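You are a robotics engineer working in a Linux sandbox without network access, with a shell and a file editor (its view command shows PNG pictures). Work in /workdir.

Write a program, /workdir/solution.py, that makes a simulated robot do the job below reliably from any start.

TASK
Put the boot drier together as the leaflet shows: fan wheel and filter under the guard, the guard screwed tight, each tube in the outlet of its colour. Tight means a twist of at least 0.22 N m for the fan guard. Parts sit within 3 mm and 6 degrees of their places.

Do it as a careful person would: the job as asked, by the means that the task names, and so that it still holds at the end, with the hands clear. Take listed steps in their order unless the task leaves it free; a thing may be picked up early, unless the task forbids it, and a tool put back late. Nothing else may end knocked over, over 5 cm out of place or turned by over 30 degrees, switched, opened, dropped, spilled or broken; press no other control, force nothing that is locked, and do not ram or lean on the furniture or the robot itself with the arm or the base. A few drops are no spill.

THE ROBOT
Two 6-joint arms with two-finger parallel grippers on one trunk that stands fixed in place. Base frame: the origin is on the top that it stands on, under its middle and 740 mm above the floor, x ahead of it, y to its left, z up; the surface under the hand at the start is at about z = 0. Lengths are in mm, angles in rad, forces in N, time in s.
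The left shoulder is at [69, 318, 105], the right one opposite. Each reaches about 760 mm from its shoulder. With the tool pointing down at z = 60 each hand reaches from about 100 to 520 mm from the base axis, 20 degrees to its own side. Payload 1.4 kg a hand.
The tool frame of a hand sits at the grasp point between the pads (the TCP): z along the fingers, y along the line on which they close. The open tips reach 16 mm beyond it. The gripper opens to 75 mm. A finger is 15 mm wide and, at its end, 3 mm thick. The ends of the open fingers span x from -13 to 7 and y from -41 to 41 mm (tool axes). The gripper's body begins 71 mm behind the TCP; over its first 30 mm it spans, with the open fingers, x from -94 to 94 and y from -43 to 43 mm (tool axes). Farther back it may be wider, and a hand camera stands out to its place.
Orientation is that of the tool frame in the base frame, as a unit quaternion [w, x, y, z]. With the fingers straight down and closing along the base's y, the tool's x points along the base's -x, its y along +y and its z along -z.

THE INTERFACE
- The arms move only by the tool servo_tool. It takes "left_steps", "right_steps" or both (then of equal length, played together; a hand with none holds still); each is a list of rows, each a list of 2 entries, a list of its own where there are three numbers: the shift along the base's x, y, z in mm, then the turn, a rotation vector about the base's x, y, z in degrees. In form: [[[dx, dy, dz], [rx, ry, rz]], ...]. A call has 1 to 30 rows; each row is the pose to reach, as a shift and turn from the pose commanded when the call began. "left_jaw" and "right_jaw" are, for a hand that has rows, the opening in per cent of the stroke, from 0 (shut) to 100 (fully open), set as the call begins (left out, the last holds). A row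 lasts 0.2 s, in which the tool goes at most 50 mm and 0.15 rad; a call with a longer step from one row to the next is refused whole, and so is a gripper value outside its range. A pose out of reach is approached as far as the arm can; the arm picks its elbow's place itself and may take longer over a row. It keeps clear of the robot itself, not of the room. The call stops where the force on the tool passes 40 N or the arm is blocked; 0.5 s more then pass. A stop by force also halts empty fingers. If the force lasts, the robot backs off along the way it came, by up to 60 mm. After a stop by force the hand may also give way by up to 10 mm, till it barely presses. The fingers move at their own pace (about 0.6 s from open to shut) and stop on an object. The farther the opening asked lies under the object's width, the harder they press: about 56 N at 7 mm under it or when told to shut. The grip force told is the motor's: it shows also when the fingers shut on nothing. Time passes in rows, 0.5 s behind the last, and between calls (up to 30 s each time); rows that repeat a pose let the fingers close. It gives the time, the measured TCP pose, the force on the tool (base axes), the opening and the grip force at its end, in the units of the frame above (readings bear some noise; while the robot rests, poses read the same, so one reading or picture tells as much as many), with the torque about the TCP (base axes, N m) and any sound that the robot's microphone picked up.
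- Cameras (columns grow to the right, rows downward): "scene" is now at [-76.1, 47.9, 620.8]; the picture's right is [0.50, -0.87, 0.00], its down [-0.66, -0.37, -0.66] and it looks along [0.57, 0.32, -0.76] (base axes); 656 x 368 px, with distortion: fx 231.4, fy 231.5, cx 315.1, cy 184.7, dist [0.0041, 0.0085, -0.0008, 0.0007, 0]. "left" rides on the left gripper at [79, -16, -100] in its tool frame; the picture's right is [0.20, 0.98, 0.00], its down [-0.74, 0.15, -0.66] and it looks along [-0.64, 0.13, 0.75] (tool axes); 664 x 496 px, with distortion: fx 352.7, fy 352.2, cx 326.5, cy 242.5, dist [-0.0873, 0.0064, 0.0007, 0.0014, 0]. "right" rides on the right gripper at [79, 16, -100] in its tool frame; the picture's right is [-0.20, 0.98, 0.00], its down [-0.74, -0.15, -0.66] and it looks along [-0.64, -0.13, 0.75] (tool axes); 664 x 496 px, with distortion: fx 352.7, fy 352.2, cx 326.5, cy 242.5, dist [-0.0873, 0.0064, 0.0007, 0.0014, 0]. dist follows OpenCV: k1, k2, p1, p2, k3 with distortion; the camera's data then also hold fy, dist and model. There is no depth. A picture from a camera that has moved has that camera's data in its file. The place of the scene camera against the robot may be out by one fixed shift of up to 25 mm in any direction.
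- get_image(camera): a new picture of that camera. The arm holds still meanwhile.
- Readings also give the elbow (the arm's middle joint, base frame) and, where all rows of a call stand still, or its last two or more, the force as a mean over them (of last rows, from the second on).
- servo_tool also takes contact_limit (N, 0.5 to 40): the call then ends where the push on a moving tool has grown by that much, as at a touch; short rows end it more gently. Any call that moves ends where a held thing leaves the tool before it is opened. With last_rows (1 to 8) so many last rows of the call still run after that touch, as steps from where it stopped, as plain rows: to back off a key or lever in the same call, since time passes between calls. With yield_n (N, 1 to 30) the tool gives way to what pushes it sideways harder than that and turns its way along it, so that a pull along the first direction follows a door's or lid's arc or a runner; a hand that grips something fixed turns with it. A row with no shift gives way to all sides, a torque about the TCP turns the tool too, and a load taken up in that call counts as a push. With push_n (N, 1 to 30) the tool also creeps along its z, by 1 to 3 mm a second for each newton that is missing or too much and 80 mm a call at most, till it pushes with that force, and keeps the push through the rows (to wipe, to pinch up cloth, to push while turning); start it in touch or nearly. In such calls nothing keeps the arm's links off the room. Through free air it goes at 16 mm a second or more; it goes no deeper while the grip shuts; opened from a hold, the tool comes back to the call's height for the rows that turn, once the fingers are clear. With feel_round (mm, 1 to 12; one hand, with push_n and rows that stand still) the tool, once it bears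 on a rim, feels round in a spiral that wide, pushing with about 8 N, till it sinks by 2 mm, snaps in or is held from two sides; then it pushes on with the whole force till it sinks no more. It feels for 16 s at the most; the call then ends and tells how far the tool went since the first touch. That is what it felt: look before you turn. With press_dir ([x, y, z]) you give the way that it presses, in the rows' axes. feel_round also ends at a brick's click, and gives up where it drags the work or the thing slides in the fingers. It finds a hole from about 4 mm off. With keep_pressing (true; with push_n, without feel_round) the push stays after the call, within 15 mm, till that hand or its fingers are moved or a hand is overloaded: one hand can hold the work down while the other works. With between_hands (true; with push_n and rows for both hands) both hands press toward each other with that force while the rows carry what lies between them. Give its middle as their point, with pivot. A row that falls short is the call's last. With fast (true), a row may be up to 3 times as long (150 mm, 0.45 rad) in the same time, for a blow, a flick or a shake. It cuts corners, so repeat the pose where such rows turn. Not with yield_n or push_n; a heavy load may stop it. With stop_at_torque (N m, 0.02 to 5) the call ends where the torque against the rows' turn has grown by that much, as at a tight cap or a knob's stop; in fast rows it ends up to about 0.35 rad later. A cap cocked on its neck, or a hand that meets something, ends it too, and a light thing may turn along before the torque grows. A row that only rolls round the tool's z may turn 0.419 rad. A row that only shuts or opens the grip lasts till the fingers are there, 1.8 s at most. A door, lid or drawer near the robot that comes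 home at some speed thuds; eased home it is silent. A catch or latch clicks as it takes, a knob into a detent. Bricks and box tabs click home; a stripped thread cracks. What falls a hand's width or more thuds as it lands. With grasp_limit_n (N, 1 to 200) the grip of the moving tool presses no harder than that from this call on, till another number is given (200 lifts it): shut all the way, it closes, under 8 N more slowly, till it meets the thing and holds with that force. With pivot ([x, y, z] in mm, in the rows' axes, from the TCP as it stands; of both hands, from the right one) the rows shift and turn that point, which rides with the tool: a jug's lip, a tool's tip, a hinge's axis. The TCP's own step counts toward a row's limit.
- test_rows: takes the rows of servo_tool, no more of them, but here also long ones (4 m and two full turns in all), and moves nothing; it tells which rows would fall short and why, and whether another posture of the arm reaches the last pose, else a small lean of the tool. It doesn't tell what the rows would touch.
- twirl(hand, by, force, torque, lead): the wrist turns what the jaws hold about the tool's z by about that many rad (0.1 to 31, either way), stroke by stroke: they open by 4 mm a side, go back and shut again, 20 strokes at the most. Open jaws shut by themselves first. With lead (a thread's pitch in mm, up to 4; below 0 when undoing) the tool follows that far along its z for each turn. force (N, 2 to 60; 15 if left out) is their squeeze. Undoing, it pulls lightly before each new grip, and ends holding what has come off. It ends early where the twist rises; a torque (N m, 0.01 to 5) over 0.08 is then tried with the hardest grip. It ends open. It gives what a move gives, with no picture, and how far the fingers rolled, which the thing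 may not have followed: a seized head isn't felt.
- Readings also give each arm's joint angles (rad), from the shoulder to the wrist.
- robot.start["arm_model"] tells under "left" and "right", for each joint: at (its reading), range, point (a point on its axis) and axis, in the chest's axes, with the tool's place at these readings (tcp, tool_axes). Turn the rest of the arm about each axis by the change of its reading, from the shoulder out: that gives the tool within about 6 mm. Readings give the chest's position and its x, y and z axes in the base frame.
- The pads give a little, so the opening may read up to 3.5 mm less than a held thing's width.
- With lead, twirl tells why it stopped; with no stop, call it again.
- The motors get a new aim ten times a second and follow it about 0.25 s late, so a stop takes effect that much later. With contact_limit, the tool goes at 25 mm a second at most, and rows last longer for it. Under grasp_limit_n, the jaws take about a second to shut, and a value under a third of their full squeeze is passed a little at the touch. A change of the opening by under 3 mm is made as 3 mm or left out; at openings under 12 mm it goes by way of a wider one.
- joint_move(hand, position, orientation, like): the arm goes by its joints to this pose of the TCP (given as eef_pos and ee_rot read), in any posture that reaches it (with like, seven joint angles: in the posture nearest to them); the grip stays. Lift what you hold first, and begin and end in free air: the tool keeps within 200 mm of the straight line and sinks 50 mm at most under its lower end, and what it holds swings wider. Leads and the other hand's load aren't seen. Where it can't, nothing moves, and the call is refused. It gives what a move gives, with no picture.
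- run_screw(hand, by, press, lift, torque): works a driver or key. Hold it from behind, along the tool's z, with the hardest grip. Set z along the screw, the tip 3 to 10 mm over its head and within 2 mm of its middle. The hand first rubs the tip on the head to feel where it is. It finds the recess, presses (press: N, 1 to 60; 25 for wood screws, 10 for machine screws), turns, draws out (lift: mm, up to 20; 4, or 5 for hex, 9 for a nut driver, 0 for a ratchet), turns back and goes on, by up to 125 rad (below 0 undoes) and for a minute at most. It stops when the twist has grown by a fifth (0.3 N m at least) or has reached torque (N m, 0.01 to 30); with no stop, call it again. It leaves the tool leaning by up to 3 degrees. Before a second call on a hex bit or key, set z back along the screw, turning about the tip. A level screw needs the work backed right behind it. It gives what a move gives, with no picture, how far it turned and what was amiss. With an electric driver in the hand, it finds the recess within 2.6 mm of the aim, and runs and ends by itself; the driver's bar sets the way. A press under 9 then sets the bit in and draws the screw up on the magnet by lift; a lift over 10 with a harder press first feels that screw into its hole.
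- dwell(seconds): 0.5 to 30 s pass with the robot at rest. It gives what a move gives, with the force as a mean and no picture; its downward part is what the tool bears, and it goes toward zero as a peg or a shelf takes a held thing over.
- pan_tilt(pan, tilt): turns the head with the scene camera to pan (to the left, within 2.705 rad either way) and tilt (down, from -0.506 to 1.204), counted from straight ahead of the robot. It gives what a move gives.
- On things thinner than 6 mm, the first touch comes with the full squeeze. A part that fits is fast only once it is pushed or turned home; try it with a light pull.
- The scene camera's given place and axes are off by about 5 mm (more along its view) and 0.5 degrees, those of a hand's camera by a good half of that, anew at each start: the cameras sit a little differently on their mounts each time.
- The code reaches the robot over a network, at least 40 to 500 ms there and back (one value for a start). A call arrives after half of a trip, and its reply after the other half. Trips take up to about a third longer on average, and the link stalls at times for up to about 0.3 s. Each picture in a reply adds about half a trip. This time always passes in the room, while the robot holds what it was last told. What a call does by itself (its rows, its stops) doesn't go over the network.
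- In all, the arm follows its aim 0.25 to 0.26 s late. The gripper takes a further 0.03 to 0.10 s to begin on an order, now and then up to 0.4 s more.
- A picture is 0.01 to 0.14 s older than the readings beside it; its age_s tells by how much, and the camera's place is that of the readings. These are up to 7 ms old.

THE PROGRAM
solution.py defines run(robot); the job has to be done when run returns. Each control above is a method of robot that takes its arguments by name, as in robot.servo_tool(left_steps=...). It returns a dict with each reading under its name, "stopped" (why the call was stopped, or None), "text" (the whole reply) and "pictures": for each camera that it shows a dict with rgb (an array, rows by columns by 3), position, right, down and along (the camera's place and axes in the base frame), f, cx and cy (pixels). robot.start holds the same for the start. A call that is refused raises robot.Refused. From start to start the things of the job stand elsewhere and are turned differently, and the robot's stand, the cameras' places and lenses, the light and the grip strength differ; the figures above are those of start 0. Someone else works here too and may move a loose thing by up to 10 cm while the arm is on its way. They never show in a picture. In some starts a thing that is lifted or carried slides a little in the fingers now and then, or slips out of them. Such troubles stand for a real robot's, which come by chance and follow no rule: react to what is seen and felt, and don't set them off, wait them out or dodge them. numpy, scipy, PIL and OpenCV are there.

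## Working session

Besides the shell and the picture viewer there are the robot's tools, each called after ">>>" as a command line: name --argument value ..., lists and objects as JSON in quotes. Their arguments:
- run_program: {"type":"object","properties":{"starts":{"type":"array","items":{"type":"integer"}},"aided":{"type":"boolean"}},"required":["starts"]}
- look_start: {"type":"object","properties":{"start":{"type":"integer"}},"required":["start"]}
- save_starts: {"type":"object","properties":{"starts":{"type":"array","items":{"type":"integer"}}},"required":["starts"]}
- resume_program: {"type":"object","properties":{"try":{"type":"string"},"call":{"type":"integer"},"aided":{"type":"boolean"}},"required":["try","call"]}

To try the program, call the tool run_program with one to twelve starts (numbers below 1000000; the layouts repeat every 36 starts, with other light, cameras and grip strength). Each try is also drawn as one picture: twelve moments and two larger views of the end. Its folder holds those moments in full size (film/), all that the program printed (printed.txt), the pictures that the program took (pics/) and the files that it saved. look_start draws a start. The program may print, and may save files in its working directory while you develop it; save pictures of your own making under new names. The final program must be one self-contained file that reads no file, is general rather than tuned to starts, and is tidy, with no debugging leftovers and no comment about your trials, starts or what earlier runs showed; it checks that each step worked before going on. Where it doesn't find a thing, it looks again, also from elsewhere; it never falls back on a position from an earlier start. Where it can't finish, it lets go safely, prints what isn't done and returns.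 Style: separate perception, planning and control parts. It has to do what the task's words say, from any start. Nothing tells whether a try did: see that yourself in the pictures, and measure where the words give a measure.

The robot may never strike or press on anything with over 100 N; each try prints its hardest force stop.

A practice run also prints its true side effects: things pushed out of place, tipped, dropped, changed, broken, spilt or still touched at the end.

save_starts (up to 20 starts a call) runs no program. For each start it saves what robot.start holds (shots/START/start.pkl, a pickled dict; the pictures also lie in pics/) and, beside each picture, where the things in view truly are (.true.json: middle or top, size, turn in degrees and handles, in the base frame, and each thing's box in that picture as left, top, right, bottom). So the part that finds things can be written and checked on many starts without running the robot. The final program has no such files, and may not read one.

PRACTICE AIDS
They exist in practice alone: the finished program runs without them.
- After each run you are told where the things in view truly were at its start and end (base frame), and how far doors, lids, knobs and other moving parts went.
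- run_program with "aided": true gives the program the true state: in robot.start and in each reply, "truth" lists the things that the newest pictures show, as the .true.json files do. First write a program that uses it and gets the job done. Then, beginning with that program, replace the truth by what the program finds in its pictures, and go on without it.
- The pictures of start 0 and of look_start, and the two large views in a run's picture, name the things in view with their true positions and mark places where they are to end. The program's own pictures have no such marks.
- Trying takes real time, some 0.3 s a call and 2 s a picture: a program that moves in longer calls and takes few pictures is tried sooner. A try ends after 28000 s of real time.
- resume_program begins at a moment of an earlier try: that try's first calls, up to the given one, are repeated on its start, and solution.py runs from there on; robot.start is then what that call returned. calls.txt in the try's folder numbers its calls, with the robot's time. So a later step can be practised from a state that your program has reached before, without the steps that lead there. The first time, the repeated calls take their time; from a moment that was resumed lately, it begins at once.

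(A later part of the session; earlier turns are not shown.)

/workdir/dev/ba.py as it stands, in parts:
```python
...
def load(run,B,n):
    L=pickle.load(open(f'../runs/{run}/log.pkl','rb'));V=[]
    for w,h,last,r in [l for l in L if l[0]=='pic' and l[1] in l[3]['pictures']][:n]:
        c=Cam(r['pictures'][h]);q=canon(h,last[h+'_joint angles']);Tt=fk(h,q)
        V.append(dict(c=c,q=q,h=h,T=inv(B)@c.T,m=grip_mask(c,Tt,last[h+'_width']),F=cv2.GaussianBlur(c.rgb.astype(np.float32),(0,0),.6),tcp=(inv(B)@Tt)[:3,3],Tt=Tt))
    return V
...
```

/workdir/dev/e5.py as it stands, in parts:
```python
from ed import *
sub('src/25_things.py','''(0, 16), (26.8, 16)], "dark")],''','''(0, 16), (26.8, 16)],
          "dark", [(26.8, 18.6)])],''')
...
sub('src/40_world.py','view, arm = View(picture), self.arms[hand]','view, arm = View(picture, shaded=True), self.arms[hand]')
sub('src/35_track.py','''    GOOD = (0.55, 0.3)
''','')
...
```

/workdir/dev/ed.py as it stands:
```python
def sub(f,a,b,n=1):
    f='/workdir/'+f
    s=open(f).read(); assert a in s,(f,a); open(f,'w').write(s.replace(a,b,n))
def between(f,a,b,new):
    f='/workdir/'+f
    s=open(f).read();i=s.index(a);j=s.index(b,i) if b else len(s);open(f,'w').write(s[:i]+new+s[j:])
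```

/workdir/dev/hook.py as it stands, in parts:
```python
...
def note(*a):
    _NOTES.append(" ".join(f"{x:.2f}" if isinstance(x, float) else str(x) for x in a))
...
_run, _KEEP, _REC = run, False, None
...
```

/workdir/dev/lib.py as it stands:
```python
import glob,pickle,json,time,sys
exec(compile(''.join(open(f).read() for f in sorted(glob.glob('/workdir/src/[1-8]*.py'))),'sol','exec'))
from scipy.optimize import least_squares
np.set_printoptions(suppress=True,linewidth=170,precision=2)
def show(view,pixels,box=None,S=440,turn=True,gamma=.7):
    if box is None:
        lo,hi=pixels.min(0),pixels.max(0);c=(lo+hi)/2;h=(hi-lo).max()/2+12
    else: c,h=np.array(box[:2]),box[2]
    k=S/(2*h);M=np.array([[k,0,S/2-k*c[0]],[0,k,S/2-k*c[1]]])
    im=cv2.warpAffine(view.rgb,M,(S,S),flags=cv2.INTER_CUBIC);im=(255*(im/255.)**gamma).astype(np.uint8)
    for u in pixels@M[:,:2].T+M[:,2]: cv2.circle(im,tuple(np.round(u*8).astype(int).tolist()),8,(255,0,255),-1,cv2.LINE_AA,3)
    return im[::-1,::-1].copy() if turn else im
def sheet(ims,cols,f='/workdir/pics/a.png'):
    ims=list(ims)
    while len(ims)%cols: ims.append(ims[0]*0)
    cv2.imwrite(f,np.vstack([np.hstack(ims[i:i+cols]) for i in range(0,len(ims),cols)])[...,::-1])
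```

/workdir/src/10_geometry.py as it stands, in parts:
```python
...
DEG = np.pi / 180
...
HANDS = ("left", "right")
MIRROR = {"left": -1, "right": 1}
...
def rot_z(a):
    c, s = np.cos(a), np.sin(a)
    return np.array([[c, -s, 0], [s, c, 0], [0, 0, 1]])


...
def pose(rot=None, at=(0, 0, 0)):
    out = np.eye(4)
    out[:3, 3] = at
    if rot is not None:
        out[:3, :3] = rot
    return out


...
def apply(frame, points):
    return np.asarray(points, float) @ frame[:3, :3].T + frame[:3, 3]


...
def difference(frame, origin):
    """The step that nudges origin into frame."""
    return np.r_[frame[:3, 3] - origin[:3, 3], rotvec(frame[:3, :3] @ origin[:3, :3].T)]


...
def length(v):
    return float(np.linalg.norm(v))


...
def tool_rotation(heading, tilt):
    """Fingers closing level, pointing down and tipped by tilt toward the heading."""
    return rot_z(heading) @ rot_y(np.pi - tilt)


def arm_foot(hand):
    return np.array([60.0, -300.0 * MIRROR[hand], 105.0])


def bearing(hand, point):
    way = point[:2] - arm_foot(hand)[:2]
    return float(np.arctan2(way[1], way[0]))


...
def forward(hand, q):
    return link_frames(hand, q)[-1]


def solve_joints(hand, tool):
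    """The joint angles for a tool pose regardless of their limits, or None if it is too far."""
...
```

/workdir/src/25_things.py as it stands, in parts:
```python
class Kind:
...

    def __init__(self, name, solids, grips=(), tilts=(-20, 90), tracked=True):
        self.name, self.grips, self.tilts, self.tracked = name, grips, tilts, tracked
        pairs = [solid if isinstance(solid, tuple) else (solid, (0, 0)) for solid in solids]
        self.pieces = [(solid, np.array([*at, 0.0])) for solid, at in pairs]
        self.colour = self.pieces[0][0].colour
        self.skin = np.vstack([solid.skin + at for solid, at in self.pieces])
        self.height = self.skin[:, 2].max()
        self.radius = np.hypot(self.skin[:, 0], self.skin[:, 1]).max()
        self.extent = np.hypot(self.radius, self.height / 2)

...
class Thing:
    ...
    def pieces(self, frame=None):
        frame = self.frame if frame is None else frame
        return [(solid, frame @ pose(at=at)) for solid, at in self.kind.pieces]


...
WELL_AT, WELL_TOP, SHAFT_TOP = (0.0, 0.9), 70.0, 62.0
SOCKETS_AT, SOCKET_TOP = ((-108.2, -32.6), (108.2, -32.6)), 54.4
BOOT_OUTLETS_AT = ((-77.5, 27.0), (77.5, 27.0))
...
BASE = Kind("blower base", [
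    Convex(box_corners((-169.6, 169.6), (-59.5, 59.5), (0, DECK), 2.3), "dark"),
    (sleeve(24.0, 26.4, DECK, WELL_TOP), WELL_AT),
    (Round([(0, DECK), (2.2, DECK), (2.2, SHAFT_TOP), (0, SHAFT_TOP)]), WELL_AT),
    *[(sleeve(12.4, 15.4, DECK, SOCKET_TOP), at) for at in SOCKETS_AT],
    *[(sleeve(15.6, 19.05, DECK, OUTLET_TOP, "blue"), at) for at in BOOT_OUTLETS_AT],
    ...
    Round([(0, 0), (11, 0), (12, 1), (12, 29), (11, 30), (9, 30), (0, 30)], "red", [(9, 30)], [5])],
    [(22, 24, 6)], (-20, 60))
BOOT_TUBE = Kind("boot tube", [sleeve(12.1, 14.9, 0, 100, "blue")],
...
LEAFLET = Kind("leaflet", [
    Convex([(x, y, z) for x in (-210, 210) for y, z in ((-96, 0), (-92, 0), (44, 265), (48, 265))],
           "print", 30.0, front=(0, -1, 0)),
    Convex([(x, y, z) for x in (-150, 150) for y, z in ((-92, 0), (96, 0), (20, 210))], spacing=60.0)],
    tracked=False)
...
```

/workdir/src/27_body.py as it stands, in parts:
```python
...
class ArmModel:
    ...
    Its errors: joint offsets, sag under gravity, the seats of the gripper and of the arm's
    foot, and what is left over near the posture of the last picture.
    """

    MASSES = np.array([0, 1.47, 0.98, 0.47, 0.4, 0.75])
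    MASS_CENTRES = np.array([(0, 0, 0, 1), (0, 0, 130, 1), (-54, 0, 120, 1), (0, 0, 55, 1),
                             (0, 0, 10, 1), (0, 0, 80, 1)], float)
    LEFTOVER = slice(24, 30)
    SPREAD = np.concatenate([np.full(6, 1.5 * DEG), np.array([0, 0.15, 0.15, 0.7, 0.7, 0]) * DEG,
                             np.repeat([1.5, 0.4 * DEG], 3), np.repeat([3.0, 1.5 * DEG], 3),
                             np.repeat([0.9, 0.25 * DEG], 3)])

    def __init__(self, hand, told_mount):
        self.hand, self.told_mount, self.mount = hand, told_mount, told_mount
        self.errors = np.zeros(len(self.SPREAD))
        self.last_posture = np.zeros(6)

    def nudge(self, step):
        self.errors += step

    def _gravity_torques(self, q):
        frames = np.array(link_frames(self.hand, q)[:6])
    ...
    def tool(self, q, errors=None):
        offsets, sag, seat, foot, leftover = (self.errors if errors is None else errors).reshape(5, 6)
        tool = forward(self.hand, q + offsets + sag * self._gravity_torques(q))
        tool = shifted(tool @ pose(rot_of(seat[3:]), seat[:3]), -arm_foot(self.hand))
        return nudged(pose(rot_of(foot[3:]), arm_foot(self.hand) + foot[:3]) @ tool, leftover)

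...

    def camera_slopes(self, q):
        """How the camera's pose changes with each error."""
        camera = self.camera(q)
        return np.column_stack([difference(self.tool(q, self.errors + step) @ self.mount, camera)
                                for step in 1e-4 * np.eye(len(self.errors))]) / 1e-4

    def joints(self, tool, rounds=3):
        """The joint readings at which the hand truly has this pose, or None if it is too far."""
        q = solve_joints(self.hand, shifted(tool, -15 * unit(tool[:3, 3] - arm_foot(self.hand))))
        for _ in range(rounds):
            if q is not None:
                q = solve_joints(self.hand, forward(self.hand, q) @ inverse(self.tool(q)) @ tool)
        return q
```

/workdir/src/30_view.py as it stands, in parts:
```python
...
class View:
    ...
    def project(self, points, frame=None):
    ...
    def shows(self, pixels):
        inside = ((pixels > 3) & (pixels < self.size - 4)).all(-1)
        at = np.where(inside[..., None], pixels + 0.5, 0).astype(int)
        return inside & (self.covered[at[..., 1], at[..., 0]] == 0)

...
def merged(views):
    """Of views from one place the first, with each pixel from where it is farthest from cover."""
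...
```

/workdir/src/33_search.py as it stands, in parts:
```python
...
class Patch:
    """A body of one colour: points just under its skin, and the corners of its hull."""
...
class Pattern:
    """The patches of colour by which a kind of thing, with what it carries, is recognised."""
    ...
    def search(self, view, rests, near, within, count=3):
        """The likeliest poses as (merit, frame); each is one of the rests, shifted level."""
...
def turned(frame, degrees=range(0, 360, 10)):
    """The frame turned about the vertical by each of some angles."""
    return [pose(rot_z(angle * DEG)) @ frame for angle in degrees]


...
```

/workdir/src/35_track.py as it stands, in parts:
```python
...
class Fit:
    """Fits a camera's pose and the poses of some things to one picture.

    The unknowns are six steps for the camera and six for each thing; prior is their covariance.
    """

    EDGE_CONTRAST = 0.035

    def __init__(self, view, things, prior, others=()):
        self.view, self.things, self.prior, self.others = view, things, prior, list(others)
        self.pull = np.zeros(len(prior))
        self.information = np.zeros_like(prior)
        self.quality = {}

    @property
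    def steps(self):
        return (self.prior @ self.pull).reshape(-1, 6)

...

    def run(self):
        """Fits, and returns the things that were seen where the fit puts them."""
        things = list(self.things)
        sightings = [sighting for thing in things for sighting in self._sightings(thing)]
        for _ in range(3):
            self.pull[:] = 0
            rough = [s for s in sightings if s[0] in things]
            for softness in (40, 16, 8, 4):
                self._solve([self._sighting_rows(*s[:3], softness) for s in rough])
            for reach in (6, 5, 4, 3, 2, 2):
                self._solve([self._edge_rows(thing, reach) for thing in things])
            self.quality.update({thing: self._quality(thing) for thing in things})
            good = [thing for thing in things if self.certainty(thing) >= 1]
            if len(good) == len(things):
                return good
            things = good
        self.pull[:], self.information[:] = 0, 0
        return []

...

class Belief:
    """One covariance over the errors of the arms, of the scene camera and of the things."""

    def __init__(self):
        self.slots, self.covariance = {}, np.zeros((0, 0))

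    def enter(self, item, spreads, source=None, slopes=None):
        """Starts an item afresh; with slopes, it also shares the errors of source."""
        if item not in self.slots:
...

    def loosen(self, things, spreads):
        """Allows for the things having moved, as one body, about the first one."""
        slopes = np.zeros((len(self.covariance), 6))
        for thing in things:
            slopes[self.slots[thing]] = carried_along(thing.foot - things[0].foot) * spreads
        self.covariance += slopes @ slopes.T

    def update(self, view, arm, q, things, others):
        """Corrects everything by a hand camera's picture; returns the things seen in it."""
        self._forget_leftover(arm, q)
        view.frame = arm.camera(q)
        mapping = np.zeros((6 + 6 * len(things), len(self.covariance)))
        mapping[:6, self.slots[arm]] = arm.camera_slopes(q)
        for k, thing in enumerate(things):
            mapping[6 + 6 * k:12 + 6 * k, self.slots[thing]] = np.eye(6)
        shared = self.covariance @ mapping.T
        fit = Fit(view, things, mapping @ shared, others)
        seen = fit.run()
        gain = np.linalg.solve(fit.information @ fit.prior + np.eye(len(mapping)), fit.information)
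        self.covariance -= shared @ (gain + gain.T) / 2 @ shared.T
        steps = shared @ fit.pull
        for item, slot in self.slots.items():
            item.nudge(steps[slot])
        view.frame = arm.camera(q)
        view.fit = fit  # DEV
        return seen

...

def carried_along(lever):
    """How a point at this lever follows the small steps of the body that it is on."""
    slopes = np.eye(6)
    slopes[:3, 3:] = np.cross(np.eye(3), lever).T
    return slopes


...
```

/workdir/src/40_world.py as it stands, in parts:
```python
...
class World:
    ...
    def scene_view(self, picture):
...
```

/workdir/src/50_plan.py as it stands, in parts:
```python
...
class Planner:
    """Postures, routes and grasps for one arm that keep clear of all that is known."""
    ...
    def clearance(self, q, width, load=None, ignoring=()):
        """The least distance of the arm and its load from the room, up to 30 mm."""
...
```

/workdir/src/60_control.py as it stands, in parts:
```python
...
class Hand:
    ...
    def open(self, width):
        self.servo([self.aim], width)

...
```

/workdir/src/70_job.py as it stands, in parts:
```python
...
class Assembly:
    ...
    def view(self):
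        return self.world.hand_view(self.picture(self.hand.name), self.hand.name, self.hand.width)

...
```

```bash
cd /workdir/dev; cat > t.py <<'E'
from lib import *
class R: pass
opts={'old':((-45,(-.25,1.3,1.3)),(45,(-.25,1.3,1.3))),'a':((-45,(-.25,1.3,1.3)),(60,(.2,.7,1.4))),'b':((-45,(-.25,1.3,1.3)),(None,(.25,.7,1.4))),'c':((-45,(-.25,1.3,1.3)),(45,(-.25,1.3,1.3)),(None,(.25,.7,1.4)))}
print(forward('right',np.r_[1.1,.25,.7,1.4,0,0])[:3,3])
for s in range(36):
    tr={t['name']+str(t['centre']):t for f in glob.glob(f'../shots/{s}/pics/*.true.json') for t in json.load(open(f))['things']}.values()
    r=R();r.start=pickle.load(open(f'../shots/{s}/start.pkl','rb'))
    A=Assembly(r);w=A.world
    f=Pattern(BASE).search(w.scene_view(r.start['pictures']['scene']),turned(pose()),np.zeros(2),900)[0][1];mid=f[:3,3]
    h=min(HANDS,key=lambda h:length(mid-arm_foot(h)));q0=w.postures[h]
    l=[t for t in tr if t['name']=='leaflet']
    out=[]
    for nm,o in opts.items():
        w.postures[h]=q0;vs=[w.scene_view(r.start['pictures']['scene'])];cl=[]
        for sw,q in o:
            w.postures[h]=np.r_[bearing(h,mid)+MIRROR[h]*sw*DEG if sw else MIRROR[h]*1.1,q,0,0];vs.append(w.scene_view(r.start['pictures']['scene']));cl.append(Planner(w,h).clearance(w.postures[h],75))
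        v=merged(vs)
        a=v.shows(v.project(apply(pose(rot_z(l[0]['yaw']*DEG),l[0]['centre'][:2]+[0]),Patch(LEAFLET.pieces[:1]).points))).mean() if l else -1
        b=v.shows(v.project(np.array([t['centre'] for t in tr if t['name']!='leaflet']))).mean()
        c=v.shows(v.project(apply(f,BASE.skin))).mean()
        out.append(f'{nm} {a:.2f} {b:.2f} {c:.2f} {min(cl):.0f}')
    print(s,h[0],round(bearing(h,mid)/DEG),' | '.join(out))
E
python t.py
```

```text
[236.79  47.35 351.94]
0 l -8 old -1.00 1.00 1.00 30 | a -1.00 1.00 1.00 30 | b -1.00 1.00 1.00 30 | c -1.00 1.00 1.00 30
1 l -6 old 1.00 1.00 1.00 30 | a 1.00 1.00 1.00 30 | b 1.00 1.00 1.00 30 | c 1.00 1.00 1.00 30
2 l -7 old -1.00 1.00 1.00 30 | a -1.00 1.00 1.00 30 | b -1.00 1.00 1.00 30 | c -1.00 1.00 1.00 30
3 l -8 old 1.00 1.00 1.00 30 | a 1.00 1.00 1.00 30 | b 1.00 1.00 1.00 30 | c 1.00 1.00 1.00 30
4 r 25 old -1.00 1.00 1.00 30 | a -1.00 1.00 1.00 30 | b -1.00 1.00 1.00 30 | c -1.00 1.00 1.00 30
5 l -8 old 0.96 1.00 1.00 30 | a 0.96 1.00 1.00 30 | b 0.96 1.00 1.00 30 | c 0.96 1.00 1.00 30
6 r 15 old 0.99 1.00 1.00 30 | a 0.99 1.00 1.00 30 | b 0.99 1.00 1.00 30 | c 0.99 1.00 1.00 30
7 r 25 old -1.00 1.00 1.00 30 | a -1.00 1.00 1.00 30 | b -1.00 1.00 1.00 30 | c -1.00 1.00 1.00 30
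8 l -7 old 0.98 1.00 1.00 30 | a 0.98 1.00 1.00 30 | b 0.98 1.00 1.00 30 | c 0.98 1.00 1.00 30
9 l -11 old 0.88 1.00 1.00 30 | a 0.88 1.00 1.00 30 | b 0.88 1.00 1.00 30 | c 0.88 1.00 1.00 30
10 l -9 old 1.00 1.00 1.00 30 | a 1.00 1.00 1.00 30 | b 1.00 1.00 1.00 30 | c 1.00 1.00 1.00 30
11 l -10 old 1.00 1.00 1.00 30 | a 1.00 1.00 1.00 30 | b 1.00 1.00 1.00 30 | c 1.00 1.00 1.00 30
12 r 17 old 1.00 1.00 1.00 30 | a 1.00 1.00 1.00 30 | b 1.00 1.00 1.00 30 | c 1.00 1.00 1.00 30
13 l -12 old 1.00 1.00 1.00 30 | a 1.00 1.00 1.00 30 | b 1.00 1.00 1.00 30 | c 1.00 1.00 1.00 30
14 l -9 old 0.97 1.00 1.00 30 | a 0.97 1.00 1.00 30 | b 0.97 1.00 1.00 30 | c 0.97 1.00 1.00 30
15 l -11 old 0.99 1.00 1.00 30 | a 0.99 1.00 1.00 30 | b 0.99 1.00 1.00 30 | c 0.99 1.00 1.00 30
16 l -11 old 1.00 1.00 1.00 30 | a 1.00 1.00 1.00 30 | b 1.00 1.00 1.00 30 | c 1.00 1.00 1.00 30
17 l -9 old 0.98 0.93 1.00 30 | a 0.98 0.93 1.00 30 | b 0.98 0.93 1.00 30 | c 0.98 0.93 1.00 30
18 l -12 old 1.00 1.00 1.00 30 | a 1.00 1.00 1.00 30 | b 1.00 1.00 1.00 30 | c 1.00 1.00 1.00 30
19 l -9 old 0.99 1.00 1.00 30 | a 0.99 1.00 1.00 30 | b 0.99 1.00 1.00 30 | c 0.99 1.00 1.00 30
20 l -11 old 1.00 1.00 1.00 30 | a 1.00 1.00 1.00 30 | b 1.00 1.00 1.00 30 | c 1.00 1.00 1.00 30
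21 r 3 old 0.88 1.00 1.00 30 | a 0.83 1.00 1.00 30 | b 0.83 1.00 1.00 30 | c 0.88 1.00 1.00 30
22 l -8 old 1.00 1.00 1.00 30 | a 1.00 1.00 1.00 30 | b 1.00 1.00 1.00 30 | c 1.00 1.00 1.00 30
23 l -13 old 0.95 1.00 1.00 30 | a 0.95 1.00 1.00 30 | b 0.95 1.00 1.00 30 | c 0.95 1.00 1.00 30
24 l -10 old 1.00 1.00 1.00 30 | a 1.00 1.00 1.00 30 | b 1.00 1.00 1.00 30 | c 1.00 1.00 1.00 30
25 r 14 old 1.00 1.00 1.00 30 | a 1.00 1.00 1.00 30 | b 1.00 1.00 1.00 30 | c 1.00 1.00 1.00 30
26 l -7 old -1.00 1.00 1.00 30 | a -1.00 1.00 1.00 30 | b -1.00 1.00 1.00 30 | c -1.00 1.00 1.00 30
27 r 17 old 1.00 1.00 1.00 30 | a 1.00 1.00 1.00 30 | b 1.00 1.00 1.00 30 | c 1.00 1.00 1.00 30
28 l -7 old -1.00 1.00 1.00 30 | a -1.00 1.00 1.00 30 | b -1.00 1.00 1.00 30 | c -1.00 1.00 1.00 30
29 l -10 old 0.83 1.00 1.00 30 | a 0.83 1.00 1.00 30 | b 0.83 1.00 1.00 30 | c 0.83 1.00 1.00 30
30 r 26 old 0.97 1.00 1.00 30 | a 0.97 1.00 1.00 30 | b 0.97 1.00 1.00 30 | c 0.97 1.00 1.00 30
31 l -11 old -1.00 1.00 1.00 30 | a -1.00 1.00 1.00 30 | b -1.00 1.00 1.00 30 | c -1.00 1.00 1.00 30
32 r 28 old 0.96 1.00 1.00 30 | a 0.96 1.00 1.00 27 | b 0.96 1.00 1.00 30 | c 0.96 1.00 1.00 30
33 l -10 old 0.99 1.00 1.00 30 | a 0.99 1.00 1.00 30 | b 0.99 1.00 1.00 30 | c 0.99 1.00 1.00 30
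34 r -18 old 0.35 1.00 0.99 30 | a 0.81 1.00 0.99 30 | b 0.84 1.00 0.99 30 | c 0.84 1.00 0.99 30
35 l -12 old -1.00 1.00 1.00 30 | a -1.00 1.00 1.00 30 | b -1.00 1.00 1.00 30 | c -1.00 1.00 1.00 30
```

```bash
cd /workdir && cp -r src src_020 && cd dev && cat > t.py <<'E'
from ed import *
# ---- things
sub('src/25_things.py','(108.2, -32.6)), 54.4','(108.2, -32.6)), 56.6')
sub('src/25_things.py','[(22, 24, 6)], (-20, 60))','[(24, 24, 7)], (-20, 60))')
# ---- arm model
between('src/27_body.py','    SPREAD = np.concatenate','    def __init__','''    SPREAD = np.concatenate([
        np.array([1, 1, 1, 3.5, 3, 3]) * DEG, np.array([0, 0.12, 0.2, 0.7, 0.7, 0]) * DEG,
        np.repeat([1.5, 0.4 * DEG], 3), np.repeat([25.0, 1.5 * DEG], 3),
        np.repeat([0.9, 0.25 * DEG], 3)])

''')
between('src/27_body.py','    def camera_slopes','    def joints','''    def slopes(self, q, frame):
        """How a frame that rides on the tool moves with each error."""
        origin = self.tool(q) @ frame
        return np.column_stack([difference(self.tool(q, self.errors + step) @ frame, origin)
                                for step in 1e-4 * np.eye(len(self.errors))]) / 1e-4

    def prior(self):
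        """The covariance of the errors: each is large, but the TCP is only some mm off."""
        ahead = pose(tool_rotation(0, 0), arm_foot(self.hand) + (280, 0, -35))
        slopes = self.slopes(solve_joints(self.hand, ahead), pose())[:3]
        shared = slopes * self.SPREAD ** 2
        return np.diag(self.SPREAD ** 2) - shared.T @ np.linalg.solve(
            shared @ slopes.T + 5.0 ** 2 * np.eye(3), shared)

''')
# ---- fit and belief
f='src/35_track.py'
sub(f,'''        self.quality = {}

''','''        self.quality = {}
        self.seen = self._run()
        self.support = sum(self.quality[thing][0] for thing in self.seen)

''')
sub(f,'''prior is their covariance.
''','''prior is their covariance.
    seen lists the things that show where the fit puts them, and support tells how well.
''')
sub(f,'''    def run(self):
        """Fits, and returns the things that were seen where the fit puts them."""
''','''    def _run(self):
''')
between(f,'class Belief:','    def loosen','''class LoadFit(Fit):
    """Fits a thing that is known to be in the fingers, where deep shade may hide its colour."""

    def certainty(self, thing):
        return max(super().certainty(thing), self.quality[thing][0] / 0.55)


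class Belief:
    """One covariance over the errors of the arms, of the scene camera and of the things."""

    def __init__(self):
        self.slots, self.covariance = {}, np.zeros((0, 0))

    def enter(self, item, prior, source=None, slopes=None):
        """Starts an item afresh; with slopes, it also shares the errors of source."""
        if item not in self.slots:
            self.slots[item] = len(self.covariance) + np.arange(len(prior))
            self.covariance = np.pad(self.covariance, (0, len(prior)))
        slot, mapping = self.slots[item], np.eye(len(self.covariance))
        mapping[slot] = 0
        if source is not None:
            mapping[np.ix_(slot, self.slots[source])] = slopes
        self.covariance = mapping @ self.covariance @ mapping.T
        self.covariance[np.ix_(slot, slot)] += prior

''')
between(f,'        mapping[:6, self.slots[arm]] = arm.camera_slopes(q)','        gain = np','''        mapping[:6, self.slots[arm]] = arm.slopes(q, arm.mount)
        for k, thing in enumerate(things):
            mapping[6 + 6 * k:12 + 6 * k, self.slots[thing]] = np.eye(6)
        fit = Fit(view, things, mapping @ self.covariance @ mapping.T, others)
        if any(edges < 0.7 for edges, _ in fit.quality.values()):
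            wider, slot = self.covariance.copy(), self.slots[arm][arm.LEFTOVER]
            wider[slot, slot] += (4 * arm.SPREAD[arm.LEFTOVER]) ** 2
            freer = Fit(view, things, mapping @ wider @ mapping.T, others)
            if freer.support > fit.support + 0.1:
                note("    freer", fit.support, freer.support)  # DEV
                fit, self.covariance = freer, wider
        shared = self.covariance @ mapping.T
''')
sub(f,'''        view.fit = fit  # DEV
        return seen''','''        view.fit = fit  # DEV
        return fit.seen''')
sub(f,'def carried_along(','''def independent(spreads):
    """The covariance of errors that have nothing in common."""
    return np.diag(np.square(spreads))


def carried_along(''')
E
python t.py
```

```text
(no output)
```

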